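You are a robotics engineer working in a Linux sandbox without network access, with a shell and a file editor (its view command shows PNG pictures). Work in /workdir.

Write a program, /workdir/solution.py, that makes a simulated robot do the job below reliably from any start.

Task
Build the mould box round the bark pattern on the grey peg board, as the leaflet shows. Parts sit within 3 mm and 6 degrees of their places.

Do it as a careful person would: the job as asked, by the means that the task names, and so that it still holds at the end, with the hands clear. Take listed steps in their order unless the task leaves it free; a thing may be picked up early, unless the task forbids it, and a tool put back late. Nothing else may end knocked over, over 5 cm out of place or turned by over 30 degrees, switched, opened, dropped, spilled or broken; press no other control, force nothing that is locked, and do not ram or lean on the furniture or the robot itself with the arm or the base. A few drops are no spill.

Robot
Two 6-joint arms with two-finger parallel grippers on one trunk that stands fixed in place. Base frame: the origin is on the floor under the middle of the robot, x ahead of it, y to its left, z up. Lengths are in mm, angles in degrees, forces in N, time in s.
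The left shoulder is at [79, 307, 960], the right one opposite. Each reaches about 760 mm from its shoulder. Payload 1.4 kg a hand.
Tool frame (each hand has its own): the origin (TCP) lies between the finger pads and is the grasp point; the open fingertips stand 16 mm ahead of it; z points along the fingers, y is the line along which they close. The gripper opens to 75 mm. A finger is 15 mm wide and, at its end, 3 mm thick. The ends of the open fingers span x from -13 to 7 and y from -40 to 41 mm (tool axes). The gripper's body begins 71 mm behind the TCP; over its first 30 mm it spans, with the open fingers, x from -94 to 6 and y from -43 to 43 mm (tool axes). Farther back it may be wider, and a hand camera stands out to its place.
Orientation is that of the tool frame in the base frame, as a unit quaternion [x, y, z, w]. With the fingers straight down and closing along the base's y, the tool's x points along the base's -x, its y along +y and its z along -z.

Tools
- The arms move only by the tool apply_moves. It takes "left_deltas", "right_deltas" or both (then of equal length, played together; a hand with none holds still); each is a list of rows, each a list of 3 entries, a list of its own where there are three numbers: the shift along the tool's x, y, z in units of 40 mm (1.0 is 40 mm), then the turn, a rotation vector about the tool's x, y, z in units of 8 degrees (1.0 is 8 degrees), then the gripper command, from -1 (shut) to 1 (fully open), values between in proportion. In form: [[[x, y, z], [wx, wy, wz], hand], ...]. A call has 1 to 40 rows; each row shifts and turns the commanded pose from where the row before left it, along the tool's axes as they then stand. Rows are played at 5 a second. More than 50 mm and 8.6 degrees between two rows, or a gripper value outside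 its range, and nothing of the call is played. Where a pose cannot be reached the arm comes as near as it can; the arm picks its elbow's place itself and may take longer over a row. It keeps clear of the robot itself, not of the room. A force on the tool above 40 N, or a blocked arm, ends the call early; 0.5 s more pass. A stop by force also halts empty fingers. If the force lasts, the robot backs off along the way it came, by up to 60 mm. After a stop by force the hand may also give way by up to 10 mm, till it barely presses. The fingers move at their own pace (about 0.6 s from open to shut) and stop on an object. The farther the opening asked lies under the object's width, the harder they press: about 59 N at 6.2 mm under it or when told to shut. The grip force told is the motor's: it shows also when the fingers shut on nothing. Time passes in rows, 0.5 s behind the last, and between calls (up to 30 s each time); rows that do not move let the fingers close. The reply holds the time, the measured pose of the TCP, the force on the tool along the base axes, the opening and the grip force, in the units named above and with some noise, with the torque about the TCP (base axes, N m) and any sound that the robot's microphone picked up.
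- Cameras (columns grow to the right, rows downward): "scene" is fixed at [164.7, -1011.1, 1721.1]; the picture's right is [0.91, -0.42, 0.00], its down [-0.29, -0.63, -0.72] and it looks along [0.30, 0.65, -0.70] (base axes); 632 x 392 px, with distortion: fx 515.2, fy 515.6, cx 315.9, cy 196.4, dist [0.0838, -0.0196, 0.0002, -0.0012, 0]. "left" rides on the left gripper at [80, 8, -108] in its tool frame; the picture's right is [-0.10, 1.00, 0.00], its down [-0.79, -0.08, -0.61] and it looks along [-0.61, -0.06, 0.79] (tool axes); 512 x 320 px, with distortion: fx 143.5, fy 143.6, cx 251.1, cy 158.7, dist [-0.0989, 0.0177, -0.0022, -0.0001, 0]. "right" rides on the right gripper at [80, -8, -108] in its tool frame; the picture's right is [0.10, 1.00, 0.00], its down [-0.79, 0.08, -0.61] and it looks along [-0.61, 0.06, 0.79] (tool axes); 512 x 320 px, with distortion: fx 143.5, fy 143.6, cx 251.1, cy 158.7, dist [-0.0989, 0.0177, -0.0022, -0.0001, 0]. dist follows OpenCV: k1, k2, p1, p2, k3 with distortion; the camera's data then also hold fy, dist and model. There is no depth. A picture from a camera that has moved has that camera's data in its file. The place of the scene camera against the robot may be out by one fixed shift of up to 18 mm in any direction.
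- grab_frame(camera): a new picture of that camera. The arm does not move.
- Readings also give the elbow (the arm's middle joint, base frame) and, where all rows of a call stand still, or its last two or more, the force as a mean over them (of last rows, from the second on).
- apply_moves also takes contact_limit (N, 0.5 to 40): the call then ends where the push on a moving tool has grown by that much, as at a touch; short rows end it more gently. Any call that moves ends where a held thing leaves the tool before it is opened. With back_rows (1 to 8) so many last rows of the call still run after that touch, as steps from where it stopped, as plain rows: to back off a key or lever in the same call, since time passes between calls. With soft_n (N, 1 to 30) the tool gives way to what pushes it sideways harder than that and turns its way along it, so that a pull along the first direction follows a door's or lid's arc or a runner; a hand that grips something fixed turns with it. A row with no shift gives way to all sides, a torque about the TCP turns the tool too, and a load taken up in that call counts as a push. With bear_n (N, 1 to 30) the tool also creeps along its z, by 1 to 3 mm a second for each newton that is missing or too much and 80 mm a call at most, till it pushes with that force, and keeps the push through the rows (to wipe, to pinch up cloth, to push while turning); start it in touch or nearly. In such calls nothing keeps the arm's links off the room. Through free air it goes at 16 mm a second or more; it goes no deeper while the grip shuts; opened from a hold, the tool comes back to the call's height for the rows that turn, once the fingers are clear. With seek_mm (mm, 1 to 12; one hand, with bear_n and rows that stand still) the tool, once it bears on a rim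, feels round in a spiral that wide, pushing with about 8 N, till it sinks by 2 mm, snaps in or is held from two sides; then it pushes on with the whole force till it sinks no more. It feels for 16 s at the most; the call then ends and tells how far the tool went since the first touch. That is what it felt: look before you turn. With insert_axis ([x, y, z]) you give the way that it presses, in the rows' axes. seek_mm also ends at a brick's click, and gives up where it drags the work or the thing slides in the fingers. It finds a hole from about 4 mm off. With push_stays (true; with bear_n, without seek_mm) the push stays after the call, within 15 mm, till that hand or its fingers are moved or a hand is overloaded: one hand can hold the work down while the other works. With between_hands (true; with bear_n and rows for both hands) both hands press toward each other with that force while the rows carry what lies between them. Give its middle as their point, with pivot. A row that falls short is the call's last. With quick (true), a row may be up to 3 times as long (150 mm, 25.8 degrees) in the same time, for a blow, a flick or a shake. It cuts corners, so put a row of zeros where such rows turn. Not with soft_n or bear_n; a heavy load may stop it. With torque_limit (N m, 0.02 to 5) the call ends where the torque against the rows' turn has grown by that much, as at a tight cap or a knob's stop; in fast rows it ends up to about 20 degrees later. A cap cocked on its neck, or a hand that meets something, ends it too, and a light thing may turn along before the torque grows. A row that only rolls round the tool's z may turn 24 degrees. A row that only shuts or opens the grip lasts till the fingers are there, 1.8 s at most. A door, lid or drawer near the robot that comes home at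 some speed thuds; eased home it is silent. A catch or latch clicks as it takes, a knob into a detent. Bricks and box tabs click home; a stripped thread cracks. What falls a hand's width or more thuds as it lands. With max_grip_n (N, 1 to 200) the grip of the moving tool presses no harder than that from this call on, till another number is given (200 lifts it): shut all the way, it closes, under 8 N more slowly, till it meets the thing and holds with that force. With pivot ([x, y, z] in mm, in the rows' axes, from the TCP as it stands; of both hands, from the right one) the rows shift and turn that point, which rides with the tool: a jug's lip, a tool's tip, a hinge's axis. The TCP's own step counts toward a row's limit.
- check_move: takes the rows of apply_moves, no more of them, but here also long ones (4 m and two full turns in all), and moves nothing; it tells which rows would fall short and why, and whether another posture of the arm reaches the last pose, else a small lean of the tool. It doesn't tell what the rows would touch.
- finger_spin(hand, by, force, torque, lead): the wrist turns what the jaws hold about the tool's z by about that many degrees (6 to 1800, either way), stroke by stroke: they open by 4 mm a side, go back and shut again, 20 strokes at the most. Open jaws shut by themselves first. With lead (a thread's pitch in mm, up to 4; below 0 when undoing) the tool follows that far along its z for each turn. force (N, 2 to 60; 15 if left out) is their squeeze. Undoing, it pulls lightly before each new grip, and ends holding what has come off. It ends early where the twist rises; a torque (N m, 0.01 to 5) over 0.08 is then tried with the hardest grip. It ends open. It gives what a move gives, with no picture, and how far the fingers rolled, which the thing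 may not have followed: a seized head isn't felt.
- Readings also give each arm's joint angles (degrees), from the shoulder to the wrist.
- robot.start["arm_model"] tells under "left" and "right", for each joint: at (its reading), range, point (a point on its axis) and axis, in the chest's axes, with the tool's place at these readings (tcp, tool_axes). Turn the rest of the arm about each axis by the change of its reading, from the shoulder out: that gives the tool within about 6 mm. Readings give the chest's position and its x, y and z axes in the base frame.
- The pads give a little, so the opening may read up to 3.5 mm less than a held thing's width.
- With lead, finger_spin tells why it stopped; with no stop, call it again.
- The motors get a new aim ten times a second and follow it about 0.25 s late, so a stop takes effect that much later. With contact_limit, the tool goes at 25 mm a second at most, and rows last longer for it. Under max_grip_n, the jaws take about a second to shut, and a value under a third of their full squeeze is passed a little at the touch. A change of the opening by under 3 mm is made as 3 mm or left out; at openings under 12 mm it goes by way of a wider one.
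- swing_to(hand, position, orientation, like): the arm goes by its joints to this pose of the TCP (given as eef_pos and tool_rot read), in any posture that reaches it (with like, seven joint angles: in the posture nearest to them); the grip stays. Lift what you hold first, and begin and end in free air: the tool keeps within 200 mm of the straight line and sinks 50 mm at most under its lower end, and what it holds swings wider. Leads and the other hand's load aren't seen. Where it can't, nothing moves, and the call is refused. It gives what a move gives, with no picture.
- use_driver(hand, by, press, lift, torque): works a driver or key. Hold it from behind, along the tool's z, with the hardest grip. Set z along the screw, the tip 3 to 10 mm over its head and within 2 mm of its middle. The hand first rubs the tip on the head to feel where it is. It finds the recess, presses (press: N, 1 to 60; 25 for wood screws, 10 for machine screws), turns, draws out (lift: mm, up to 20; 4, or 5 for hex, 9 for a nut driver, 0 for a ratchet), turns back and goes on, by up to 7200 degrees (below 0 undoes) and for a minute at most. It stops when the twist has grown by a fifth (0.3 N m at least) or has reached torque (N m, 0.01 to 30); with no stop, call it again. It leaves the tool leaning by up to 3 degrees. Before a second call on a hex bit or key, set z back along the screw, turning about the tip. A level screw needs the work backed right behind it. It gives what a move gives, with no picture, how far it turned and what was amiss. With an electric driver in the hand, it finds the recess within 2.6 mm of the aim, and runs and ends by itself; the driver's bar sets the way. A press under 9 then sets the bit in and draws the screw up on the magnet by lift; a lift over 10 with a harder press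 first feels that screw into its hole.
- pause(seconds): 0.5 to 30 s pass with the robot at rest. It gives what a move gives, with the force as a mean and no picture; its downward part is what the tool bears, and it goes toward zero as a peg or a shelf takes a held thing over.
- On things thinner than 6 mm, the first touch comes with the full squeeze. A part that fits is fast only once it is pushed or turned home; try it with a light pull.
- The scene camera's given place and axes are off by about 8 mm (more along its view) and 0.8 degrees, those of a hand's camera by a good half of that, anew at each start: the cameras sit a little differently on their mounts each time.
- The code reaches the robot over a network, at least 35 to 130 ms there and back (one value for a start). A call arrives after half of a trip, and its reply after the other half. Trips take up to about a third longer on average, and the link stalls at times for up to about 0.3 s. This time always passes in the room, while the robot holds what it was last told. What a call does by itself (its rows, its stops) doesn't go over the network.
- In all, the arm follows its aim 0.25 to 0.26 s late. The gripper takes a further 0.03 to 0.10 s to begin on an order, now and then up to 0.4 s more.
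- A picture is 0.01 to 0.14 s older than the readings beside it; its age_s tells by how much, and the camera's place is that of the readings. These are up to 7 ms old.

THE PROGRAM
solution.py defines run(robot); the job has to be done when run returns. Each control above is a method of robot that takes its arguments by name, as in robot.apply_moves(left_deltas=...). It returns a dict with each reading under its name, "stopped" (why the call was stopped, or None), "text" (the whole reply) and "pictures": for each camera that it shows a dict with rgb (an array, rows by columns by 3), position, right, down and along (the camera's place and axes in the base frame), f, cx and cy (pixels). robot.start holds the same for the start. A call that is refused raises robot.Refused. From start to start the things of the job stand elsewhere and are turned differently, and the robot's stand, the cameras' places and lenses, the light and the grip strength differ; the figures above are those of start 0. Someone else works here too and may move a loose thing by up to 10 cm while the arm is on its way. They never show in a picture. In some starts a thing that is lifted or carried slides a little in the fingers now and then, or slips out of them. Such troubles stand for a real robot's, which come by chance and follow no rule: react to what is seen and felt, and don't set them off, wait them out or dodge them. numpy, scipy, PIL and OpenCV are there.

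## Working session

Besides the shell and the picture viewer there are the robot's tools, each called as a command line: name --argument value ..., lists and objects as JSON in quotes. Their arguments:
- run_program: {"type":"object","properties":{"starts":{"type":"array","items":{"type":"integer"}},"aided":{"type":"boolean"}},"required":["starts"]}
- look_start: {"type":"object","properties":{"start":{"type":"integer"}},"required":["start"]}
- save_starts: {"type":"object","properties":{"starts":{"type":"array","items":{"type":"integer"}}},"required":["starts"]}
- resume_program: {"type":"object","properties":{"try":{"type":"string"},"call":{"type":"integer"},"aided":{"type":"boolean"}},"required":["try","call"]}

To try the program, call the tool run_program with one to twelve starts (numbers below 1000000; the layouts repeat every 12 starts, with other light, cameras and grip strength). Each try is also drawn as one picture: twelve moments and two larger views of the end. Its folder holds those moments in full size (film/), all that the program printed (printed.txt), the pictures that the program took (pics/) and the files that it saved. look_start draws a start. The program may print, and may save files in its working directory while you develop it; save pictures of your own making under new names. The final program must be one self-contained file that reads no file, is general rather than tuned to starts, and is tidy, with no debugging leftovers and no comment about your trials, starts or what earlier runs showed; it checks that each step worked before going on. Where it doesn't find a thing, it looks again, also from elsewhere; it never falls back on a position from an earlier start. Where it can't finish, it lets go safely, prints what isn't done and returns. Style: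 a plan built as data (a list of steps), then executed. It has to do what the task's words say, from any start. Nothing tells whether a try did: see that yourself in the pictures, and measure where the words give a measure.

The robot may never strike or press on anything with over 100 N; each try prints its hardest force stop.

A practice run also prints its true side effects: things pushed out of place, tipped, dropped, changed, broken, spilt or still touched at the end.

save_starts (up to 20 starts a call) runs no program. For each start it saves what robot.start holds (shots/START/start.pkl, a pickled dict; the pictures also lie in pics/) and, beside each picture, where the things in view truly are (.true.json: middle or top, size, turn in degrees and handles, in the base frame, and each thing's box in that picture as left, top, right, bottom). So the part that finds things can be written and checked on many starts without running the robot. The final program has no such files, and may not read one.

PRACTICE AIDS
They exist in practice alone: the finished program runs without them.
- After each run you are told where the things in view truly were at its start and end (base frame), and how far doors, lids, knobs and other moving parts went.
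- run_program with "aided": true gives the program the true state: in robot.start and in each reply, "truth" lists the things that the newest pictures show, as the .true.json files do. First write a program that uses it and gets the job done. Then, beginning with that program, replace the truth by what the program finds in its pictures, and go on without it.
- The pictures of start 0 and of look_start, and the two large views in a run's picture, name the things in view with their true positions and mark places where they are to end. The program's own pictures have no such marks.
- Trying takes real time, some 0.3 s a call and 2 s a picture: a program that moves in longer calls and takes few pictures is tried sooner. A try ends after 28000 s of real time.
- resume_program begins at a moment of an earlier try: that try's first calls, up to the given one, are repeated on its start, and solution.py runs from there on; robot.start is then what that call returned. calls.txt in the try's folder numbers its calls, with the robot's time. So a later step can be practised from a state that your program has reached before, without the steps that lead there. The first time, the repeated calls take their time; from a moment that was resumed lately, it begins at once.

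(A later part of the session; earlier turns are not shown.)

```bash
cd /workdir && cat src/c_vision* src/d_world*
```

```text
# --------------------------------------------------------------------------- vision


def sample(image, uv):
    uv = uv.astype(np.float32)
    return cv2.remap(image, uv[..., 0], uv[..., 1], cv2.INTER_CUBIC, borderMode=cv2.BORDER_REPLICATE)


def blur(image, sigma):
    return cv2.GaussianBlur(image, (0, 0), sigma)


class View:
    """One picture of a hand's camera, with its colours measured against the table's."""

    def __init__(self, picture, arm):
        self.lens = {key: picture[key] for key in ("f", "fy", "cx", "cy", "dist")}
        self.rgb = np.asarray(picture["rgb"])
        self.arm, self.joints, self.lag, self.opening = arm, arm.joints, arm.lag, arm.opening
        self.free, self.free_between, self.colour, self.hands, self.tensors = None, None, None, [], {}

    def project(self, points):
        lens = self.lens
        k1, k2, p1, p2, k3 = lens["dist"]
        depth = np.maximum(points[..., 2], 1.0)
        x, y = np.clip(points[..., 0] / depth, -6, 6), np.clip(points[..., 1] / depth, -6, 6)
        r = x * x + y * y
        scale = 1 + r * (k1 + r * (k2 + r * k3))
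        return np.stack([lens["f"] * (x * scale + 2 * p1 * x * y + p2 * (r + 2 * x * x)) + lens["cx"],
                         lens["fy"] * (y * scale + p1 * (r + 2 * y * y) + 2 * p2 * x * y) + lens["cy"]], -1)

    def shows(self, points, mask=None):
        """Pixels of points in the camera's frame, and which of them the hand leaves free."""
        uv = self.project(points)
        mask = self.free if mask is None else mask
        pixel = np.clip(np.rint(uv), 0, [mask.shape[1] - 1, mask.shape[0] - 1]).astype(int)
        return uv, mask[pixel[..., 1], pixel[..., 0]] & (points[..., 2] > 15)

    def mask_hand(self, mount):
        """Marks the pixels that the hand covers, and those of its near finger faces alone."""
        to_camera, half = inv(mount), self.opening / 2
        masks = np.zeros((2,) + self.rgb.shape[:2], np.uint8)
        body = [[7, -half - 24, -58], [7, half + 24, -58], [-10, half + 24, -150], [-10, -half - 24, -150]]
        for side, (inner, outer) in zip((-1, 1), finger_outlines(self.opening)):
            rim = [[7, side * half, -60], [7, side * half, 16]]
            for mask, outlines in zip(masks, ([np.r_[inner[::-1], outer], np.r_[rim, outer]], [np.r_[rim, outer]])):
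                for outline in outlines + [np.array(body)]:
                    dense = np.concatenate([np.linspace(a, b, 4) for a, b in zip(outline, np.roll(outline, -1, 0))])
                    cv2.fillPoly(mask, [np.rint(self.project(apply(to_camera, dense))).astype(np.int32)], 1)
        masks[:, :1] = masks[:, -1:] = masks[:, :, :1] = masks[:, :, -1:] = 1
        self.free, self.free_between = (cv2.dilate(m, np.ones((5, 5), np.uint8)) == 0 for m in masks)

    def balance(self, wood):
        """Channels: lightness, blueness and redness; the table reads about (1, 0, 0)."""
        r, g, b = np.moveaxis(self.rgb.astype(np.float32) / np.float32(wood), -1, 0)
        self.colour = np.dstack([(r + g + b) / 3, b - r, 1.5 * (r + 0.4 * b - 1.4 * g)])

    def edge_map(self, scale):
        """The colour gradient's structure tensor at a scale in pixels."""
        if scale not in self.tensors:
            smooth = blur(self.colour, scale)
            gain = np.hypot(scale, 1.0) * 2.5 / 8
            gx, gy = cv2.Sobel(smooth, -1, 1, 0) * gain, cv2.Sobel(smooth, -1, 0, 1) * gain
            self.tensors[scale] = np.dstack([(gx * gx).sum(-1), (gx * gy).sum(-1), (gy * gy).sum(-1)])
        return self.tensors[scale]


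def hidden(eye, points, boxes, grow):
    """Which points lie behind one of the boxes, seen from the eye."""
    rays = points - eye
    rays = np.where(abs(rays) < 1e-9, 1e-9, rays)
    a, b = (boxes[:, None, 0] - grow - eye) / rays, (boxes[:, None, 1] + grow - eye) / rays
    enter, leave = np.minimum(a, b).max(-1), np.maximum(a, b).min(-1)
    return ((enter < leave) & (enter < 1) & (leave > 0)).any(0)


@dataclass
class Sight:
    """A view, what may stand in its way (poses in its frame, with boxes), and the pixels that count."""
    view: View
    blockers: list
    mask: np.ndarray = None


@dataclass
class EdgePoints:
    edge: np.ndarray
    place: np.ndarray
    uv: np.ndarray
    normal: np.ndarray
    trust: np.ndarray

    def __len__(self):
        return len(self.edge)


def edge_points(sight, shape, T):
    """Points about 2 px apart on the edges that the view shows of a shape at T (camera frame)."""
    view, eye = sight.view, inv(T)[:3, 3]
    toward = unit(eye - (shape.start + shape.end) / 2)
    front, also = (toward * shape.face).sum(1) > 0, (toward * shape.other).sum(1) > 0
    edges = np.nonzero(np.choose(shape.kind, [front | also, front & also, front ^ also, front]))[0]
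    span = shape.end[edges] - shape.start[edges]
    middle = apply(T, shape.start[edges] + span / 2)
    pixels = np.clip(norm(view.project(middle + 0.01 * span @ T[:3, :3].T) - view.project(middle)) * 100, 0.01, 300)
    margin = np.where((shape.kind[edges] == DRAWN) | (norm(span) < 5), 0, 1.0)
    counts = np.rint(np.maximum(pixels - 2 * margin, 0) / 2 + 0.2).astype(int)
    owner = np.repeat(np.arange(len(edges)), counts)
    rank = np.arange(len(owner)) - np.repeat(np.cumsum(counts) - counts, counts)
    part = (margin[owner] + (rank + 0.5) / counts[owner] * (pixels - 2 * margin)[owner]) / pixels[owner]
    places = shape.start[edges][owner] + part[:, None] * span[owner]
    uv, seen = view.shows(apply(T, places), sight.mask)
    seen &= ~hidden(eye, places, shape.boxes, -0.3)
    for place, boxes in sight.blockers:
        relative = inv(place) @ T
        seen &= ~hidden(apply(relative, eye), apply(relative, places), boxes, 0.2)
    edge, places, uv = edges[owner][seen], places[seen], uv[seen]
    along = unit(view.project(apply(T, places + 0.1 * unit(span[owner][seen]))) - uv)
    return EdgePoints(edge, places, uv, np.c_[along[:, 1], -along[:, 0]], shape.trust[edge])


def pixel_jacobian(view, T, places):
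    """How the pixels of places move with a twist of the shape in its own frame."""
    uv = view.project(apply(T, places))
    return np.stack([(view.project(apply(T @ twist(e * 1e-3), places)) - uv) * 1e3 for e in np.eye(6)], -1)


def edge_scores(view, points, shifts, scale):
    """How well the points lie on edges of the picture, for each set of pixel shifts."""
    uv = (points.uv + shifts).astype(np.float32)
    xx, xy, yy = np.moveaxis(cv2.remap(view.edge_map(scale), uv[..., 0], uv[..., 1], cv2.INTER_LINEAR), -1, 0)
    nx, ny = points.normal.T
    across = np.maximum(xx * nx * nx + 2 * xy * nx * ny + yy * ny * ny, 0)
    strength = np.sqrt(across)
    return (strength / (strength + 0.12) * (across / (xx + yy + 1e-5)) ** 2) @ points.trust / points.trust.sum()


def search_pose(sights, shape, poses, spread, rng):
    """The move of a shape, drawn from the spread (a covariance), that suits all views; and how wide the search began."""
    root, total, move, widest = np.linalg.cholesky(spread + 1e-9 * np.eye(6)), np.zeros(6), EYE, 0.0
    for width in (1.5, 0.7, 0.35, 0.17, 0.08):
        draws = np.r_[np.zeros((1, 6)), rng.normal(size=(1200, 6)) * width]
        scores, count, coarsest = 0, 0, 0
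        for sight, T in zip(sights, poses):
            points = edge_points(sight, shape, T @ move)
            if len(points) >= 8:
                J = pixel_jacobian(sight.view, T @ move, points.place) @ root
                blurred = width * np.median(norm(np.einsum("ni,nij->nj", points.normal, J)))
                scale = 0.7 if blurred < 3 else 1.4 if blurred < 7 else 2.8
                shifts = (draws @ J.reshape(-1, 6).T).reshape(len(draws), -1, 2)
                scores += edge_scores(sight.view, points, shifts, scale) * np.sqrt(len(points))
                count, coarsest = count + np.sqrt(len(points)), max(coarsest, blurred)
        widest = max(widest, coarsest)
        if coarsest < 0.5:
            break
        best = draws[np.argmax(scores / count - 0.002 * norm(total + draws) ** 2)]
        move, total = move @ twist(root @ best), total + best
    return move, widest


def edge_offsets(view, points, reach):
    """For each point, the offsets along its normal of the three strongest colour edges."""
    steps = np.arange(-reach - 1, reach + 1.01, 0.5)
    line = points.uv[:, None] + steps[None, :, None] * points.normal[:, None]
    along = points.normal[:, None, ::-1] * [1, -1]
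    profile = sum(sample(view.colour, line + k * along) for k in (-0.8, 0, 0.8)) / 3
    slope = norm(profile[:, 2:] - profile[:, :-2])
    inner = slope[:, 1:-1]
    peaks = np.where((inner >= slope[:, :-2]) & (inner > slope[:, 2:]), inner, 0)
    order, rows = np.argsort(-peaks, 1)[:, :3], np.arange(len(points))[:, None]
    a, b, c = slope[rows, order], slope[rows, order + 1], slope[rows, order + 2]
    offsets = steps[order + 2] + 0.5 * np.clip(0.5 * (a - c) / np.minimum(a - 2 * b + c, -1e-9), -1, 1)
    strength = peaks[rows, order]
    return offsets, np.where(strength > np.maximum(0.4 * strength[:, :1], 0.02), strength, 0)


@dataclass
class Fit:
    """A shape's pose in a camera's frame, with the edges' evidence as a quadratic about it."""
    pose: np.ndarray
    information: np.ndarray
    gradient: np.ndarray
    support: float
    points: EdgePoints
    weights: np.ndarray

    @property
    def merit(self):
        """The share of the edges that the picture bears out, less for only a few."""
        return self.support * len(self.points) / (len(self.points) + 6)


def fit_pose(sight, shape, expected, spread):
    """Fits a shape to the view's edges near its expected pose; None if too little shows."""
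    rng, best = np.random.default_rng(0), None
    for attempt in range(6):
        move, width = search_pose([sight], shape, [expected], spread, rng)
        fit = refine_pose(sight, shape, expected @ move, expected, spread)
        if fit and (best is None or fit.merit > best.merit):
            best = fit
        if width < 4 + 3 * attempt or best and best.merit > 0.68:
            break
    return best


def refine_pose(sight, shape, T, expected, spread):
    view, prior = sight.view, np.linalg.inv(2 * spread + 1e-8 * np.eye(6))
    for reach in (2.5, 1.5, 1.5):
        points = edge_points(sight, shape, T)
        if len(points) < 8:
            return None
        offsets, strength = edge_offsets(view, points, reach)
        J = np.einsum("ni,nij->nj", points.normal, pixel_jacobian(view, T, points.place))
        variance = 0.3 ** 2 + 0.25 ** 2 * np.bincount(points.edge)[points.edge] / 2
        away, step, rows = untwist(inv(expected) @ T), np.zeros(6), np.arange(len(points))
        for limit in (reach, 0.8 * reach, 1.1):
            misses = np.where(strength > 0, (J @ step)[:, None] - offsets, 9)
            nearest = abs(misses).argmin(1)
            errors, found = misses[rows, nearest], strength[rows, nearest]
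            weights = np.maximum(1 - (errors / limit) ** 2, 0) ** 2 * found ** 2 / (found ** 2 + 0.05 ** 2)
            scaled = J * (weights * points.trust / variance)[:, None]
            change = -np.linalg.solve(scaled.T @ J + prior, scaled.T @ errors + prior @ (away + step))
            step, errors = step + change, errors + J @ change
        T = T @ twist(step)
    return Fit(T, scaled.T @ J, scaled.T @ errors, weights @ points.trust / points.trust.sum(), points, weights)


# ---------------------------------------------------------------------- world model

TABLE_HEIGHT = 740.0
# How far a joint's command leads before the joint overcomes its friction.
PLAY = np.array([0.28, 0.8, 0.6, 0.48, 0.46, 0.4])
# An arm's true joint angles differ from the readings by: a fixed offset, sag under gravity, backlash against
# the motion, backlash with gravity, a share of the angle itself, flex under a push, and a rest that changes
# with the posture.
ERROR_MEAN = np.array([[0.08, 0.82, -0.66, -0.41, 0.2, 0.5], [0, -0.01, 0.09, 0.27, 0.04, 0],
                       [-0.16, -0.04, -0.01, -0.02, -0.07, -0.04], [0, 0, 0, 0.08, 0.05, 0.18],
                       [0, 0.58, 0.27, 0.11, -0.19, 0], [-0.06, -0.1, -0.07, -0.06, -0.06, -0.04], [0, 0, 0, 0, 0, 0]])
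ERROR_SPREAD = np.array([[0.6, 0.3, 0.4, 2.4, 1.9, 2.3], [0, 0.015, 0.025, 0.06, 0.1, 0],
                         [0.02, 0.02, 0.01, 0.01, 0.02, 0.02], [0, 0, 0, 0.04, 0.03, 0.05],
                         [0.1, 0.15, 0.15, 0.15, 0.15, 0.05], [0.04, 0.04, 0.03, 0.03, 0.04, 0.03],
                         [0.08, 0.07, 0.06, 0.09, 0.1, 0.09]])
JITTER = np.array([0.06, 0.03, 0.03, 0.05, 0.04, 0.04])
# Its shoulder is a little off and tilted, and this largely cancels the joints' errors at the fingertips.
BASE_MEAN, BASE_SPREAD = [-2.3, 0, 0, 0, -0.8, 0], [11, 4, 0.7, 0.1, 0.12, 0.05]
USUAL_JOINTS, TIP_SPREAD = np.array([0.0, 35, 80, 55, 0, 0]), 6.0
MOUNT_SPREAD = [3.5, 4, 6, 0.4, 0.4, 0.4]
FIT_FLOOR = np.diag(np.square([0.15, 0.15, 0.15, 0.05, 0.05, 0.05]))


@dataclass(eq=False)
class Thing:
    """A part or fixture; its pose is kept against its parent: a thing, an arm, or None for the table.

    seat: the pose that it is known to sit in.  misses: the last views in a row that failed to show it.
    votes: the evidence for each of its twins; None until it is first found.
    """
    kind: str
    slot: slice
    local: np.ndarray = None
    parent: object = None
    seat: np.ndarray = None
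    lost: bool = True
    misses: int = 0
    votes: np.ndarray = None

    @property
    def shape(self):
        return SHAPES[self.kind]

    @property
    def held(self):
        return isinstance(self.parent, Arm)

    @property
    def edge_on(self):
        """Whether it is held by its faces, so that the hand's own camera cannot see it slide."""
        return self.held and "wall" in self.kind and self.parent.opening < 20

    @property
    def stands(self):
        return not self.lost and not self.held and (self.parent is None or self.parent.stands)


class World:
    """A Kalman filter over the table's height, the arms' errors and the things' poses."""

    def __init__(self):
        self.state, self.cover = np.zeros(0), np.zeros((0, 0))
        self.table_slot = self.allot([0], [4])
        self.arm_slot = {hand: self.allot(ERROR_MEAN.ravel(), ERROR_SPREAD.ravel()) for hand in SIDE}
        self.base_slot = {hand: self.allot(BASE_MEAN, BASE_SPREAD) for hand in SIDE}
        self.mount_slot = {hand: self.allot(np.zeros(6), MOUNT_SPREAD) for hand in SIDE}
        self.last_joints = {hand: np.zeros(6) for hand in SIDE}
        self.things = []
        for hand in SIDE:
            T, J = self.locate_tool(hand, USUAL_JOINTS, np.zeros(6))
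            H = (adjoint(inv(T)) @ J)[:3]
            self.cover -= self.cover @ H.T @ np.linalg.solve(H @ self.cover @ H.T + TIP_SPREAD ** 2 * np.eye(3), H @ self.cover)

    def allot(self, mean, spread):
        size = len(self.state)
        self.state = np.r_[self.state, mean]
        self.cover = np.pad(self.cover, (0, len(mean)))
        self.cover[size:, size:] = np.diag(np.square(spread))
        return slice(size, len(self.state))

    def add(self, kind):
        self.things.append(Thing(kind, self.allot(np.zeros(6), np.zeros(6)), EYE))

    def put(self, thing, T, spread, parent=None):
        """Starts a thing afresh at T; spread is six deviations in its own frame, or a covariance."""
        thing.parent, thing.local = parent, inv(self.locate(parent)[0]) @ T
        thing.seat, thing.lost, thing.misses = None, False, 0
        self.state[thing.slot] = self.cover[thing.slot] = self.cover[:, thing.slot] = 0
        self.loosen(thing, spread)

    def loosen(self, thing, spread):
        spread = np.asarray(spread, float)
        self.cover[thing.slot, thing.slot] += spread if spread.ndim == 2 else np.diag(spread ** 2)

    def riders(self, thing):
        """Everything that sits on a thing, or on something that does."""
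        return [item for rider in self.things if rider.parent is thing for item in [rider] + self.riders(rider)]

    def assembly(self, thing):
        """A thing with all that is seated on it, and their joint shape."""
        group = [thing] + [rider for rider in self.riders(thing) if rider.seat is not None]
        return group, joined([(item.shape, self.relative(item, thing)[0]) for item in group]) if group[1:] else thing.shape

    def of_kind(self, *kinds):
        return [thing for thing in self.things if thing.kind in kinds]

    @property
    def table(self):
        return TABLE_HEIGHT + self.state[self.table_slot][0]

    def mount(self, hand):
        return camera_mount(hand) @ twist(self.state[self.mount_slot[hand]])

    def base(self, hand):
        """Takes poses of the arm as it is built to where they truly are."""
        return pose(shoulder(hand)) @ twist(self.state[self.base_slot[hand]]) @ pose(-shoulder(hand))

    def offsets(self, hand):
        return self.state[self.arm_slot[hand]][:6]

    def joint_errors(self, hand, joints, lag):
        """True joint angles less the readings, and the factors of the error terms in them."""
        torque = gravity_torques(*joint_frames(hand, joints))
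        factors = np.array([np.ones(6), torque, np.tanh(lag / 0.15), np.tanh(torque / 0.05),
                            np.sin((joints - USUAL_JOINTS) * DEG), lag - np.clip(lag, -PLAY, PLAY), np.ones(6)])
        return (factors * self.state[self.arm_slot[hand]].reshape(-1, 6)).sum(0), factors

    def locate_tool(self, hand, joints, lag):
        errors, factors = self.joint_errors(hand, joints, lag)
        points, axes, T = joint_frames(hand, joints + errors)
        screws = adjoint(self.base(hand)) @ np.c_[np.cross(points, axes) * DEG, axes].T
        J = np.zeros((6, len(self.state)))
        J[:, self.arm_slot[hand]] = np.tile(screws, len(factors)) * factors.ravel()
        J[:, self.base_slot[hand]] = adjoint(self.base(hand) @ pose(shoulder(hand)))
        return self.base(hand) @ T, J

    def locate(self, item):
        """The pose of the table, a thing, a hand or a view's camera, and its Jacobian by the state."""
        if item is None:
            J = np.zeros((6, len(self.state)))
            J[2, self.table_slot] = 1
            return pose(self.table * UP), J
        if isinstance(item, Thing):
            T, J = self.locate(item.parent)
            T = T @ item.local @ twist(self.state[item.slot])
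            J[:, item.slot] += adjoint(T)
        elif isinstance(item, View):
            hand = item.arm.hand
            T, J = self.locate_tool(hand, item.joints, item.lag)
            T = T @ self.mount(hand)
            J[:, self.mount_slot[hand]] += adjoint(T)
        else:
            T, J = self.locate_tool(item.hand, item.joints, item.lag)
        return T, J

    def pose(self, item):
        return self.locate(item)[0]

    def relative(self, item, frame):
        """The item's pose in the frame, and the Jacobian of its twist in its own axes."""
        (A, JA), (B, JB) = self.locate(item), self.locate(frame)
        return inv(B) @ A, adjoint(inv(A)) @ (JA - JB)

    def spread(self, item, frame):
        J = self.relative(item, frame)[1]
        return J @ self.cover @ J.T

    def begin(self, view):
        """Lets the posture's share of the arm's error change before a new picture is used."""
        hand = view.arm.hand
        rest = slice(self.arm_slot[hand].stop - 6, self.arm_slot[hand].stop)
        kept = np.exp(-norm(view.joints - self.last_joints[hand]) / 60)
        kept = np.minimum(kept, np.sqrt(1 - (JITTER / ERROR_SPREAD[-1]) ** 2))
        self.last_joints[hand] = view.joints
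        self.state[rest] *= kept
        self.cover[rest] *= kept[:, None]
        self.cover[:, rest] *= kept
        self.cover[rest, rest] += np.diag((1 - kept ** 2) * ERROR_SPREAD[-1] ** 2)

    def blockers(self, view, but):
        to_camera = inv(self.pose(view))
        return view.hands + [(to_camera @ self.pose(thing), thing.shape.boxes) for thing in self.things
                             if thing not in but and (thing.stands or thing.held)]

    def absorb(self, item, view, fit, gate=30.0):
        """Updates the state with a fit of the item, unless the fit is too surprising."""
        soften = np.linalg.inv(np.eye(6) + fit.information @ FIT_FLOOR)
        return self.update(item, view, fit.pose, soften @ fit.information, soften @ fit.gradient, gate)

    def fasten(self, thing, seat, play):
        """Notes that a thing sits in a seat of its parent, with this much play."""
        thing.seat = seat
        self.update(thing, thing.parent, seat, np.diag(1 / np.square(play)), np.zeros(6), np.inf)

    def update(self, item, frame, measured, information, gradient, gate):
        values, vectors = np.linalg.eigh((information + information.T) / 2)
        roots, rows = np.sqrt(values[values > 1e-5]), vectors[:, values > 1e-5].T
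        before = self.state.copy()
        for _ in range(3):
            T, J = self.relative(item, frame)
            residual = roots * (rows @ untwist(inv(measured) @ T)) + rows @ gradient / roots
            H = roots[:, None] * (rows @ J)
            innovation = H @ (self.state - before) - residual
            weight = np.linalg.inv(H @ self.cover @ H.T + np.eye(len(roots)))
            gain = self.cover @ H.T @ weight
            self.state = before + gain @ innovation
        if innovation @ weight @ innovation > gate:
            self.state = before
            return False
        self.cover -= gain @ H @ self.cover
        self.cover = (self.cover + self.cover.T) / 2
        for thing in self.things:
            thing.local = thing.local @ twist(self.state[thing.slot])
            self.state[thing.slot] = 0
        return True
```

```bash
cd /workdir && cat src/e_arm* src/f_eyes*
```

```text
# ------------------------------------------------------------------------------ arms

FULL_OPENING = 75.0


def grip_for(opening):
    return float(np.clip(2 * opening / FULL_OPENING - 1, -1, 1))


class Arm:
    """Moves the true tool, making up for the arm's errors and for the friction in its joints."""

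    def __init__(self, robot, world, hand):
        self.robot, self.world, self.hand = robot, world, hand
        self.play, self.grip, self.load = np.array([PLAY, PLAY]), 1.0, None
        self.read(robot.start)
        self.command = self.joints

    def read(self, reply):
        hand, mirror = self.hand, -SIDE[self.hand]
        self.angles = a = list(reply[hand + "_joint angles"])
        direct = np.array([mirror * a[0], a[1], a[3], a[4], mirror * (a[5] - 90), mirror * a[6]])
        tool = pose(reply[hand + "_eef_pos"], Rotation.from_quat(reply[hand + "_tool_rot"]).as_matrix())
        self.joints = direct + np.clip((inverse(hand, tool)[0] - direct) / 2, -0.05, 0.05)
        self.opening, self.stopped = reply[hand + "_gripper_width"], reply.get("stopped")

    @property
    def lag(self):
        return self.command - self.joints

    @property
    def strained(self):
        """Whether something holds the arm back."""
        return (abs(self.lag) - PLAY).max() > 2

    @property
    def true_joints(self):
        return self.joints + self.world.joint_errors(self.hand, self.joints, self.lag)[0]

    @property
    def tool(self):
        return self.tool_at(self.true_joints)

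    def tool_at(self, joints):
        return self.world.base(self.hand) @ forward(self.hand, joints)

    def joints_for(self, tools):
        return inverse(self.hand, inv(self.world.base(self.hand)) @ tools)[0]

    def margin(self, tools):
        """How far poses lie inside the arm's range, in mm of reach or degrees of a joint."""
        q, spare = inverse(self.hand, inv(self.world.base(self.hand)) @ tools)
        offsets = self.world.offsets(self.hand)
        room = np.minimum(q - JOINT_LOW - np.maximum(offsets, 0), JOINT_HIGH + np.minimum(offsets, 0) - q)
        return np.minimum(spare, np.delete(room, 2, -1).min(-1))

    def eased(self, T):
        """T, or the pose nearest to it that the arm reaches by leaning the tool outward."""
        across = np.cross(unit((T[:3, 3] - shoulder(self.hand)) * [1, 1, 0]), UP)
        for lean in range(0, 40, 2):
            tilted = pose(T[:3, 3], Rotation.from_rotvec(across * lean * DEG).as_matrix() @ T[:3, :3])
            if self.margin(tilted) > 3:
                return tilted
        raise Failure(f"the {self.hand} arm cannot get there")

    def send(self, commands, rest=0, **options):
        """Plays commanded joint angles as rows, and then some rows that stand still."""
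        rows, last, before = [], self.command, forward(self.hand, self.command)
        for command in commands:
            command = np.clip(command, JOINT_LOW - 2, JOINT_HIGH + 2)
            step = untwist(inv(before) @ forward(self.hand, command))
            count = int(max(norm(step[:3]) / 45, norm(step[3:]) / 8)) + 1
            for q in np.linspace(last, command, count + 1)[1:]:
                after = forward(self.hand, q)
                step, before = untwist(inv(before) @ after), after
                rows.append((q, [list(step[:3] / 40), list(step[3:] / 8), self.grip]))
            last = command
        rows += [(last, [[0, 0, 0], [0, 0, 0], self.grip])] * rest
        for first in range(0, len(rows), 40):
            batch = rows[first:first + 40]
            self.read(self.robot.apply_moves(**{self.hand + "_deltas": [row for _, row in batch]}, **options))
            self.command = self.joints if self.stopped else batch[-1][0]
            if self.stopped:
                raise Failure(f"the {self.hand} arm {self.stopped}")

    def follow(self, path, learn=True, **options):
        """Takes the true joints along a path; a joint that turns back first crosses its play."""
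        start, now, lag, commands = self.joints, self.true_joints, self.lag, []
        for goal in path:
            way = np.sign(goal - now) * (abs(goal - now) > 0.05)
            play = np.where(way > 0, self.play[1], self.play[0])
            lag = np.where(way != 0, way * np.maximum(way * lag, 0.9 * play), lag)
            now = np.where(way != 0, goal, now)
            commands.append(now - self.world.joint_errors(self.hand, now, lag)[0] + lag)
        self.send(commands, **options)
        turned = (self.joints - start) * np.sign(self.lag) > 0.08
        for j in np.nonzero(turned & learn)[0]:
            side = int(self.lag[j] > 0)
            self.play[side, j] += 0.6 * (np.clip(abs(self.lag[j]), 0.3 * PLAY[j], 2.2 * PLAY[j]) - self.play[side, j])

    def line(self, goal, step=20.0, **options):
        """Moves the tool in a straight line."""
        start = self.tool
        change = untwist(inv(start) @ goal)
        count = int(max(norm(change[:3]) / step, norm(change[3:]) / 5)) + 1
        path = np.array([between(start, goal, k / count) for k in range(1, count + 1)])
        if self.margin(goal) < 0:
            raise Failure(f"the {self.hand} arm cannot reach that far")
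        self.follow(self.joints_for(path), **options)

    def settle(self, goal, point=(0, 0, 0), within=0.45, upward=0.25):
        """Trims the joints until a point of the tool stands over its place; last with the wrist alone."""
        goal = inv(self.world.base(self.hand)) @ goal
        for attempt in range(12):
            points, axes, tool = joint_frames(self.hand, self.true_joints)
            place = apply(tool, point)
            miss = np.r_[apply(goal, point) - place, untwist(pose(turn=goal[:3, :3] @ tool[:3, :3].T))[3:]]
            weights = np.array([1, 1, upward, 0.7, 0.7, 1.2])
            allowed = within + 0.06 * attempt
            if norm(miss[:2]) < allowed and norm((miss * weights)[2:]) < 0.45 + allowed or self.strained:
                return
            J = np.c_[np.cross(axes, place - points) * DEG, axes].T * weights[:, None]
            for used in ([3, 4, 5], [0, 3, 4, 5], [1, 3, 4, 5], [0, 1, 3, 4, 5], list(range(6))):
                change = np.zeros(6)
                change[used] = np.linalg.lstsq(J[:, used], miss * weights, rcond=None)[0]
                if norm(J @ change - miss * weights) < 0.3 + 0.05 * attempt:
                    break
            self.follow([self.true_joints + change], rest=1)

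    def swing(self, goal, lowest=lambda tool: np.inf):
        """Moves by the joints, lifted wherever lowest(tool), the room under the hand, is negative."""
        start, end = self.true_joints, self.joints_for(goal)
        count = int(max(norm(goal[:3, 3] - self.tool[:3, 3]) / 36, abs(end - start).max() / 7)) + 1
        path = np.linspace(start, end, count + 1)[1:]
        for q in path[:-1]:
            tool = self.tool_at(q)
            lifted = raised(tool, max(0, -lowest(tool)))
            if self.margin(lifted) > 0:
                q[:] = self.joints_for(lifted)
        self.follow(path, learn=False)
        self.anchor()

    def anchor(self):
        """Gives the command anew as an absolute pose, since rows only add to it."""
        T = forward(self.hand, self.command)
        try:
            self.read(self.robot.swing_to(hand=self.hand, position=list(T[:3, 3]), like=self.angles,
                                          orientation=list(Rotation.from_matrix(T[:3, :3]).as_quat())))
        except self.robot.Refused:
            pass

    def relax(self):
        """Takes the strain out of the joints."""
        self.send([self.joints])

    def open_to(self, opening):
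        self.grip = grip_for(opening)
        self.send([], rest=3)

    def photograph(self):
        return View(self.robot.grab_frame(camera=self.hand)["pictures"][self.hand], self)


# ------------------------------------------------------------------ following things

FAINT_FIT, GOOD_FIT, SURE_FIT = 0.36, 0.52, 0.58
TWIN_SPREAD = np.diag(np.square([0.2, 0.2, 0.2, 0.2, 0.2, 0.2]))
TABLE_GRID = np.stack(np.meshgrid(np.arange(370, 700, 9.0), np.arange(-480, 250, 9.0), [0.0]), -1).reshape(-1, 3)


def on_table(shift, turn):
    """A covariance, in the table's axes, for something that slides and turns on it."""
    return np.diag(np.square([shift, shift, 0.05, 0.03, 0.03, turn]))


def in_hand(shift, turn):
    """A covariance, in the tool's axes, for something that slides and turns between the pads."""
    return np.diag(np.square([shift, 0.1, shift, 0.15, turn, 0.15]))


def seen_from(T, covariance):
    """A covariance given in some frame, in the frame T within it."""
    A = adjoint(inv(T))
    return A @ covariance @ A.T


class Eyes:
    """Takes pictures and keeps the world model in step with them."""

    def __init__(self, world, arms):
        self.world, self.arms = world, arms
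        self.views, self.wood, self.finger_fits = [], {}, dict.fromkeys(SIDE, 0)

    def photograph(self, arm):
        world, view = self.world, arm.photograph()
        world.begin(view)
        view.mask_hand(world.mount(arm.hand))
        view.balance(self.table_colour(view))
        view.hands = [(world.relative(other, view)[0], hand_boxes(other.opening)) for other in self.arms if other is not arm]
        if self.finger_fits[arm.hand] < 12 and arm.load is None and arm.opening > 25:
            fit = fit_pose(Sight(view, [], np.ones_like(view.free)), fingers_shape(arm.opening),
                           world.relative(arm, view)[0], world.spread(arm, view))
            if fit and fit.support > SURE_FIT and world.absorb(arm, view, fit):
                self.finger_fits[arm.hand] += 1
                view.mask_hand(world.mount(arm.hand))
        for older in self.views:
            older.tensors.clear()
        self.views = self.views[:14] + self.views[14:][-30:] + [view]
        return view

    def table_colour(self, view):
        uv, seen = view.shows(apply(self.world.relative(None, view)[0], TABLE_GRID))
        colours = view.rgb[uv[seen, 1].astype(int), uv[seen, 0].astype(int)].astype(float)
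        r, g, b = colours.T
        colours = colours[(r > 1.05 * g) & (g > 1.12 * b) & (g > 0.74 * r)]
        if len(colours) > 100:
            light = colours.sum(1)
            self.wood[view.arm.hand] = np.median(colours[light >= np.percentile(light, 40)], 0)
        return self.wood.get(view.arm.hand, np.percentile(view.rgb.reshape(-1, 3), 80, axis=0))

    def slack(self, thing, amount):
        """How a thing may have moved unseen, as a covariance in its own axes."""
        if thing.held:
            return seen_from(thing.local, in_hand(amount, min(amount, 12)))
        size = norm(thing.shape.high[:2] - thing.shape.low[:2])
        return seen_from(pose(turn=self.world.pose(thing)[:3, :3]), on_table(amount, min(amount, 12) * min(1.2, 70 / size)))

    def sight(self, view, group):
        return Sight(view, self.world.blockers(view, group), view.free_between if view.arm.load in group else None)

    def fit(self, view, thing, slack=0.0):
        """With slack, the thing is sought together with all that is seated on it."""
        world = self.world
        group, shape = world.assembly(thing) if slack else ([thing], thing.shape)
        return fit_pose(self.sight(view, group), shape, world.relative(thing, view)[0],
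                        world.spread(thing, view) + self.slack(thing, slack))

    def accept(self, view, thing, fit, slack=0.0):
        before = self.world.cover.copy()
        self.world.loosen(thing, self.slack(thing, slack))
        if not self.world.absorb(thing, view, fit):
            self.world.cover = before
            return False
        thing.misses = 0
        if thing.seat is None and len(twins(thing.kind)) > 1:
            self.vote(view, thing, fit)
        return True

    def vote(self, view, thing, fit):
        """Weighs a thing against its twins, and takes it for one of them once the views clearly say so."""
        world, sight, poses = self.world, self.sight(view, [thing]), twins(thing.kind)
        fits = [refine_pose(sight, thing.shape, fit.pose @ twin, fit.pose @ twin, TWIN_SPREAD) for twin in poses]
        if all(fits):
            lead = np.array([other.support - fits[0].support for other in fits])
            thing.votes = np.maximum(thing.votes + lead * len(fit.points) ** 0.5, -4)
        if thing.votes.max() > 1:
            twin = poses[thing.votes.argmax()]
            spread = seen_from(twin, world.spread(thing, thing.parent) + self.slack(thing, 1))
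            world.put(thing, world.pose(thing) @ twin, spread, thing.parent)
            thing.votes = np.zeros(len(poses))

    def track(self, view, thing, slacks=()):
        """True if the thing is seen about where it should be, False if not, None if the view cannot tell."""
        if norm(apply(self.world.relative(thing, view)[0], thing.shape.middle)) > 400 + norm(thing.shape.middle - thing.shape.low):
            return None
        first = self.fit(view, thing)
        if first is None or len(first.points) < 25:
            return None
        if thing.edge_on and thing is view.arm.load:
            if first.support > GOOD_FIT:
                self.accept(view, thing, first)
            return None
        if not thing.held and first.support > GOOD_FIT and self.accept(view, thing, first):
            return True
        options = [(first.merit + 0.07, first, 0)]
        for slack in slacks:
            fit = self.fit(view, thing, slack)
            if fit and len(fit.points) >= 25 and fit.support > GOOD_FIT:
                options.append((fit.merit - slack / 400, fit, slack))
        for _, fit, slack in sorted(options, key=lambda option: -option[0]):
            if fit.support > FAINT_FIT and self.accept(view, thing, fit, slack):
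                return True
        thing.misses += len(first.points) >= 60
        return False

    def look(self, arm, *focus):
        """Takes a picture and tells of each thing whether it shows; those in focus are also sought near by."""
        view, seen = self.photograph(arm), {}
        for thing in sorted(self.world.things, key=lambda thing: (thing.parent is not None, -norm(thing.shape.high - thing.shape.low))):
            if thing.stands or thing.held:
                sought = thing in focus or thing.misses and thing.seat is None
                seen[thing] = self.track(view, thing, (3, 9, 20) if sought else ())
                thing.lost = thing.misses >= 3 and thing.seat is None and not thing.held
        return seen

    def bare(self, points):
        """Where the pictures show the bare table."""
        wood, shown = np.zeros(len(points)), np.zeros(len(points))
        for view in self.views:
            camera = self.world.pose(view)
            local = apply(inv(camera), points)
            uv, seen = view.shows(local)
            seen &= norm(local) < 2 * (camera[2, 3] - self.world.table)
            light, blue, red = sample(view.colour, uv[None])[0].T
            wood += seen & (light > 0.62) & (abs(blue) < 0.1) & (abs(red) < 0.07)
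            shown += seen
        return (wood >= 2) & (wood > 0.3 * shown)
```

```bash
cd /workdir && cat src/g_planning*
```

```text
# -------------------------------------------------------------------------- planning

X, Y, Z = np.eye(3)


class Part:
    """How a kind of part is taken and seated.

    sites: (point, closing direction, width, how far the TCP stays back from the point, cost).
    turn: the least turn about z that leaves it fit for its seat; grasps of one family differ only by such turns.
    depth: how far it sinks into its seat.  play: how closely the seat holds it.
    sides: how it can be set down.  flip: the pose that is as good upside down, if there is one.
    """

    def __init__(self, sites, turn, depth, play, sides=SIDES, flip=None):
        self.depth, self.play, self.sides = depth, play, sides
        self.same = np.array([pose(turn=rz(angle)) @ T for T in [EYE, flip][:1 + (flip is not None)]
                              for angle in range(0, 360, turn)])
        grasps, families = [], {}
        for (point, closing, width, back, cost), side, angle in product(sites, (1, -1), range(0, 360, 5)):
            y = side * closing
            z = twist(np.r_[0, 0, 0, y * angle])[:3, :3] @ np.cross(y, X if y[2] else Z)
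            grasp = pose(point - back * z, np.c_[np.cross(y, z), y, z])
            family = min(map(tuple, np.rint(self.same @ grasp * 96.7).reshape(-1, 16).tolist()))
            grasps.append((grasp, width, cost, families.setdefault(family, len(grasps))))
        self.grasps, self.widths, self.costs, self.families = map(np.array, zip(*grasps))


def pin_part(head):
    sites = [((0, 0, z), rz(a)[:, 1], head, back, cost) for a in range(0, 180, 15)
             for z, back, cost in ((60, 3, 0), (61, 8, 0.4), (64, 8, 1.2), (60, 12, 1.6))]
    return Part(sites, 15, PIN_NECK, [1.2, 1.2, 1, 2, 2, 30], sides=SIDES[2:4])


def wall_part(faces, edges, flip=None):
    sites = [((x, 0, z), Y, 9, 0, abs(x) / 30 + abs(z - 34) / 12) for x, z in faces]
    sites += [((x, 0, 31), Z, 62, back, 3 + back / 10 + abs(x) / 30) for x in edges for back in (13.5, 16)]
    return Part(sites, 180, 66, [0.7, 0.4, 0.15, 0.5, 0.15, 0.5], flip=flip)


PARTS = {
    "pattern": Part([((0, 0, z), Y, 52, 16, z / 5 - 1) for z in (4.5, 6, 8)], 180, 8, [0.6, 0.6, 0.2, 0.3, 0.3, 1]),
    "post": Part([((0, 0, z), axis, 30, back, (abs(z - 36) + back) / 14) for axis in (X, Y)
                  for z, back in ((36, 0), (50, 0), (57, 0), (57, 6), (46, 6), (33, 6), (20, 6))],
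                 360, 22, [0.35, 0.35, 0.15, 0.25, 0.25, 1.3]),
    "notched wall": wall_part([(0, 34), (0, 45), (0, 50), (-22, 53), (22, 53), (-24, 36), (24, 36)], (-27, 27)),
    "long wall": wall_part(product((-30, 0, 30), (8, 15, 31, 47, 54)), (-25, 0, 25), pose([0, 0, 62], rx(180))),
    "bridge": Part([((x, 0, z), Y, 24, 10, abs(x) / 30 + z / 5 - 2) for x in (-50, -25, 0, 25, 50)
                    for z in (11, 13)], 180, 8, [1.2, 0.7, 0.3, 0.4, 0.2, 0.5]),
    "sprue pin": pin_part(21.5),
    "vent pin": pin_part(13.5),
}
PEG_HANDLES = Part([((x, y, 37), axis, 10, back, back / 8) for x, y in PEGS for axis in (X, Y) for back in (6, 9)], 360, 0, None)
ROOM_TO_TAKE, ROOM_TO_LEAVE, DETOUR, FOOT_RADIUS = 22, 14, 5, 100


@cache
def hand_points(hand, opening):
    """Points on the hand in the tool's frame, and the room each of them needs."""
    fingers, opening = [], min(opening, FULL_OPENING)
    for z in (16, 11, 5, -2, -10, -20, -30, -42, -56, -70):
        thick = np.interp(-z, -FINGER_OUTER[:, 2], FINGER_OUTER[:, 1])
        for x, y in product(np.linspace(z - 20, 7, 3 + (20 - z) // 10), (0, thick)):
            fingers += [(x, side * (opening / 2 + y), z, 0 if z > -15 else 2) for side in (-1, 1)]
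    body = np.r_[box_points([[-94, -48, -100], [6, 48, -71]], 14), box_points([[-74, -30, -200], [-14, 30, -100]], 20)]
    camera = apply(camera_mount(hand), [0, 0, -14])
    stalk = np.linspace(camera, [-14, 0, -140], 5)
    points = np.r_[fingers, np.c_[body, np.full(len(body), 7)], np.c_[stalk, [26, 14, 14, 14, 14]]]
    return points[:, :3], points[:, 3]


def arm_points(arm, joints):
    """Points on a whole arm, and the room each of them needs."""
    (_, upper, elbow, fore, wrist, _), _, tool = joint_frames(arm.hand, joints)
    links = np.r_[np.linspace(upper, elbow, 7), np.linspace(elbow, fore, 7), [wrist]]
    points, needs = hand_points(arm.hand, FULL_OPENING)
    return np.r_[links, apply(tool, points)[::-3]], np.r_[np.full(len(links), 50), needs[::-3] + 8]


def posture_cost(arm, tools, rise):
    """How awkward tool poses are; endless where the arm cannot get there from the rise above."""
    above = tools.copy()
    above[..., 2, 3] += rise
    margin = np.minimum(arm.margin(tools), arm.margin(above))
    pitch = np.arctan2(-tools[..., 2, 0], -tools[..., 2, 2]) / DEG
    cost = np.where(pitch > 15, (pitch - 15) / 25, (15 - pitch) / 22) ** 2 + 12 / np.maximum(margin, 1)
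    return np.where((margin > 3) & (tools[..., 2, 2] < -0.4), cost, np.inf)


@dataclass
class Move:
    """One grasp of a thing by one arm, and the pose that it takes the thing to."""
    cost: float
    thing: Thing = None
    arm: Arm = None
    grasp: np.ndarray = None
    width: float = None
    family: int = None
    target: np.ndarray = None
    seats: bool = False


NO_MOVE = Move(199)


def cheapest(moves):
    return min(moves + [NO_MOVE], key=lambda move: move.cost)


class Planner:
    """Chooses grasps; where no single one serves, the part is set down and taken anew."""

    def __init__(self, world, arms, bare):
        self.world, self.arms, self.table, self.bare = world, arms, world.table, bare
        self.standing = [(thing, world.pose(thing)) for thing in world.things if thing.stands]
        self.free_room = cache(self.free_room)

    def with_parts(self, kind_and_poses):
        """A planner for the time when these parts stand there too."""
        planner = copy(self)
        planner.standing = self.standing + [(Thing(kind, None), T) for kind, T in kind_and_poses]
        return planner

    def crowding(self, move, T, spare):
        """The cost of the little room round the hand as it comes down on the thing at T."""
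        tool = T @ move.grasp
        points, needs = hand_points(move.arm.hand, move.width + spare)
        tips = hand_points(move.arm.hand, move.width + 4)[0][points[:, 2] > 0]
        points = np.concatenate([apply(tool, points), apply(raised(tool, 22), points), apply(raised(tool, 1), tips)])
        needs = np.r_[needs, needs, np.zeros(len(tips))]
        room = points[:, 2] - needs - self.table
        low = room < 125
        points, needs, room = points[low], needs[low], room.min() + 1
        for thing, place in [(move.thing, T)] + [item for item in self.standing if item[0] is not move.thing]:
            if room > 2 and len(points) and norm(place[:2, 3] - tool[:2, 3]) < 280:
                room = min(room, (distance(points, place, thing.shape.boxes) - needs).min() + 3 * (place is T))
        return np.inf if room < 2 else 5 / min(room, 10) - 0.5

    def grasps(self, thing, T, rise, spare, most=350):
        """The grasps of a thing at T that an arm reaches with room to spare, the best first."""
        part, moves = PARTS.get(thing.kind, PEG_HANDLES), []
        tools = T @ part.grasps
        level = abs(tools[:, 2, 1]) < abs(tools[:, 2, 1]).min() + 0.15
        for arm in self.arms:
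            costs = np.where(level, posture_cost(arm, tools, rise) + part.costs / 2, np.inf)
            moves += [Move(costs[g], thing, arm, part.grasps[g], part.widths[g], part.families[g])
                      for g in np.argsort(costs)[:most] if costs[g] < 16]
        for move in moves:
            move.cost += self.crowding(move, T, spare)
        return sorted((move for move in moves if move.cost < np.inf), key=lambda move: move.cost)

    def takes(self, thing):
        return self.grasps(thing, self.world.pose(thing), 30, ROOM_TO_TAKE)

    def leaves(self, thing, seat):
        return self.grasps(thing, seat, PARTS[thing.kind].depth + 10, ROOM_TO_LEAVE)

    def route(self, takes, leaves, seat):
        """The best first move from these ways to take a thing to these ways to seat it."""
        if not takes or not leaves:
            return NO_MOVE
        best = {(leave.arm, leave.family): leave for leave in reversed(leaves)}
        moves = [replace(take, cost=take.cost + leave.cost, target=seat @ leave.grasp @ inv(take.grasp), seats=True)
                 for take in takes if (leave := best.get((take.arm, take.family)))]
        if cheapest(moves).cost > takes[0].cost + leaves[0].cost + DETOUR + 3:
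            moves += self.detours(takes, leaves)
        return cheapest(moves)

    def next_move(self, things, seats):
        """Pairs things of one kind with open seats, and begins with the pair that the others would hinder most."""
        takes, leaves = [self.takes(thing) for thing in things], [self.leaves(things[0], seat) for seat in seats]
        moves = [[self.route(take, leave, seat) for leave, seat in zip(leaves, seats)] for take in takes]
        ranked = []
        for t, s in zip(*linear_sum_assignment([[move.cost for move in row] for row in moves])):
            if moves[t][s] is not NO_MOVE:
                later = self.with_parts([(things[t].kind, seat) for seat in seats if seat is not seats[s]])
                before = takes[t][0].cost + leaves[s][0].cost
                after = cheapest(later.takes(things[t])).cost + cheapest(later.leaves(things[t], seats[s])).cost
                ranked.append((before - after + moves[t][s].cost / 10, moves[t][s]))
        return min(ranked + [(np.inf, NO_MOVE)], key=lambda item: item[0])[1]

    def onward(self, held, seats, may_seat):
        """Where a thing can go as it is now held: to one of the seats, or else to the table for a new grasp."""
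        part, held = PARTS[held.thing.kind], replace(held, cost=0, grasp=inv(held.thing.local), seats=False)
        move = cheapest([replace(held, target=T, seats=True, cost=self.crowding(held, T, ROOM_TO_LEAVE)
                                 + posture_cost(held.arm, T @ held.grasp, part.depth + 10))
                         for seat in seats for T in seat @ part.same if may_seat])
        leaves = [leave for seat in seats for leave in self.leaves(held.thing, seat)]
        if move.cost > 16 and leaves:
            move = cheapest([move] + self.detours([held], leaves))
        return self.put_aside(held) if move is NO_MOVE else move

    def put_aside(self, held):
        """The easiest way to set a held thing down on the table."""
        stages, room = zip(*(self.free_spots(held.thing.shape, side, 4) for side in LOOKS[held.thing.kind].sides))
        places, costs = np.concatenate(stages), self.stage_costs([held], stages)[0] + np.concatenate(room)
        return cheapest([replace(held, target=places[k], cost=costs[k] + self.crowding(held, places[k], ROOM_TO_LEAVE))
                         for k in np.argsort(costs)[:40]])

    def detours(self, takes, leaves):
        """Good first moves by way of the table; a part that has fallen over may need three such stops."""
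        thing = takes[0].thing
        part, standing = PARTS[thing.kind], upright(self.world.pose(thing))
        sides = part.sides[:1] if standing and upright(part.sides[0]) else part.sides
        stages, room = zip(*(self.free_spots(thing.shape, side, 2 if len(sides) == 1 else 4) for side in sides))
        places, room = np.concatenate(stages), np.concatenate(room) + DETOUR
        best = {(leave.arm, leave.family): leave for leave in sorted(leaves, key=lambda leave: -leave.cost)}
        nexts = [replace(leave, thing=thing, grasp=part.grasps[leave.family]) for leave in best.values()]
        onward = self.stage_costs(nexts, stages) + [[move.cost] for move in nexts]
        if not standing:
            turns = [Move(part.costs[g], thing, arm, part.grasps[g], part.widths[g])
                     for arm in self.arms for g in np.unique(part.families)[::2]]
            there, further = self.stage_costs(turns, stages) + [[move.cost / 2] for move in turns], onward
            for _ in range(2):
                further = np.r_[onward, there + (there + further.min(0) + room).min(1, initial=np.inf)[:, None]]
            nexts, onward = nexts + turns, further
        there = self.stage_costs(takes, stages) + [[move.cost] for move in takes]
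        total, moves = there.min(0) + onward.min(0) + room, []
        for k in np.argsort(total)[:1500]:
            if len(moves) > 30 or total[k] == np.inf:
                break
            take, after = takes[there[:, k].argmin()], nexts[onward[:, k].argmin()]
            cost = total[k] + self.crowding(take, places[k], ROOM_TO_LEAVE) + self.crowding(after, places[k], ROOM_TO_TAKE)
            moves += [replace(take, cost=cost, target=places[k])] * bool(cost < np.inf)
        return moves

    def stage_costs(self, moves, stages):
        """How awkward each grasp is at each of the poses, which come in one group for each side."""
        def costs(move, places):
            points, needs = hand_points(move.arm.hand, move.width + ROOM_TO_TAKE)
            tools = places @ move.grasp
            if len(tools) and abs(tools[0, 2, 1]) < 0.15 and (apply(tools[0], points)[:, 2] - needs).min() > self.table + 1:
                return posture_cost(move.arm, tools, 35)
            return np.full(len(tools), np.inf)

        return np.array([np.concatenate([costs(move, places) for places in stages]) for move in moves], np.float32)

    def free_room(self):
        """A grid on the table, and the distance from each of its points to anything but bare table."""
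        grid = np.stack(np.meshgrid(np.arange(260, 640, 10.0), np.arange(-420, 260, 10.0), [self.table]), -1)[:, :, 0]
        points = grid.reshape(-1, 3)
        free = self.bare(points)
        for thing, T in self.standing:
            free &= np.min([distance(points + z * UP, T, thing.shape.boxes) for z in (8, 30)], 0) > 6
        return grid, 10 * cv2.distanceTransform(np.pad(free.reshape(grid.shape[:2]), 1).astype(np.uint8), cv2.DIST_L2, 5)

    def free_spots(self, shape, side, stride):
        """Poses on the table with room round a part on that side, and a cost for little room or a narrow stand."""
        grid, room = self.free_room()
        spots = grid[::stride, ::stride][room[1:-1:stride, 1:-1:stride] > 20]
        rest, size = shape.resting(side)
        places = np.reshape([pose(p, rz(yaw)) @ rest for p in spots for yaw in range(0, 360, 15)], (-1, 4, 4))
        body = np.einsum("kij,nj->kni", places[:, :2, :3], shape.skin[::3]) + places[:, None, :2, 3]
        cells = np.clip(np.rint((body - grid[0, 0, :2]) / 10).astype(int) + 1, 0, np.array(room.shape[::-1]) - 1)
        gap = room[cells[..., 1], cells[..., 0]].min(1)
        return places[gap > 15], 40 / gap[gap > 15] + size[2] / size[:2].min() / 6



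    def seat_grasps(self, board, wanted):
        """For each wanted seat: the tool poses, in the board's frame, that have room there, their costs and their rise."""
        planner, found, frame = copy(self), [], inv(self.world.pose(board))
        planner.standing = [item for item in self.standing if item[0] in self.world.assembly(board)[0]]
        for kind, seats in wanted:
            part, thing = PARTS[kind], Thing(kind, None)
            for seat in seats:
                tools = seat @ part.grasps
                usable = np.nonzero((tools[:, 2, 2] < -0.4) & (abs(tools[:, 2, 1]) < 0.15))[0]
                costs = [planner.crowding(Move(0, thing, self.arms[0], part.grasps[g], part.widths[g]), seat, ROOM_TO_LEAVE)
                         for g in usable]
                found.append((frame @ tools[usable], costs + part.costs[usable] / 2, part.depth + 10))
            planner = planner.with_parts([(kind, seat) for seat in seats])
        return found

    def berth(self, board, wanted):
        """Where the board should stand for the hands to reach its seats: where it is, or within 45 mm and 26 degrees."""
        now, grasps = self.world.pose(board), self.seat_grasps(board, wanted)
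        outline = board.shape.skin[board.shape.skin[:, 2] < 5]
        others = [item for item in self.standing if item[0] not in self.world.assembly(board)[0]]

        def hardest(T):
            return max([min((posture_cost(arm, T @ tools, rise) + costs).min() for arm in self.arms)
                        for tools, costs, rise in grasps], default=0)

        def has_room(T):
            swept = np.concatenate([apply(between(now, T, part), outline) for part in (0.33, 0.67, 1)])
            new = swept[distance(swept, now, board.shape.boxes) > 22] - 3 * UP
            return (all(distance(swept + 5 * UP, place, thing.shape.boxes).min() > 7 for thing, place in others)
                    and (not len(new) or self.bare(new).mean() > 0.8))

        if hardest(now) < 5.5:
            return now
        options = [(hardest(T) + shift / 35 + abs(turn) / 16, T)
                   for shift, way, turn in product((0, 22, 34, 44), range(0, 360, 20), (-26, -20, -13, 0, 13, 20, 26))
                   for T in [pose(now[:3, 3] + shift * rz(way)[:, 0], rz(turn) @ now[:3, :3])] if shift or not way]
        return next((T for cost, T in sorted(options, key=lambda option: option[0]) if cost < 20 and has_room(T)), now)

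    def handle(self, board, berth):
        """The grasp of a peg by which the board follows most readily to its berth."""
        now = self.world.pose(board)
        (*shift, _, _, _, turn), moves = untwist(inv(now) @ berth), []
        for move in self.takes(board):
            x, y = move.grasp[:2, 3]
            lever = (FOOT_RADIUS ** 2 * turn * DEG - x * shift[1] + y * shift[0]) / norm([*shift, FOOT_RADIUS * turn * DEG])
            moves.append(replace(move, target=berth, cost=move.cost + abs(lever) / 12 + posture_cost(move.arm, berth @ move.grasp, 30)))
        return cheapest(moves)
```

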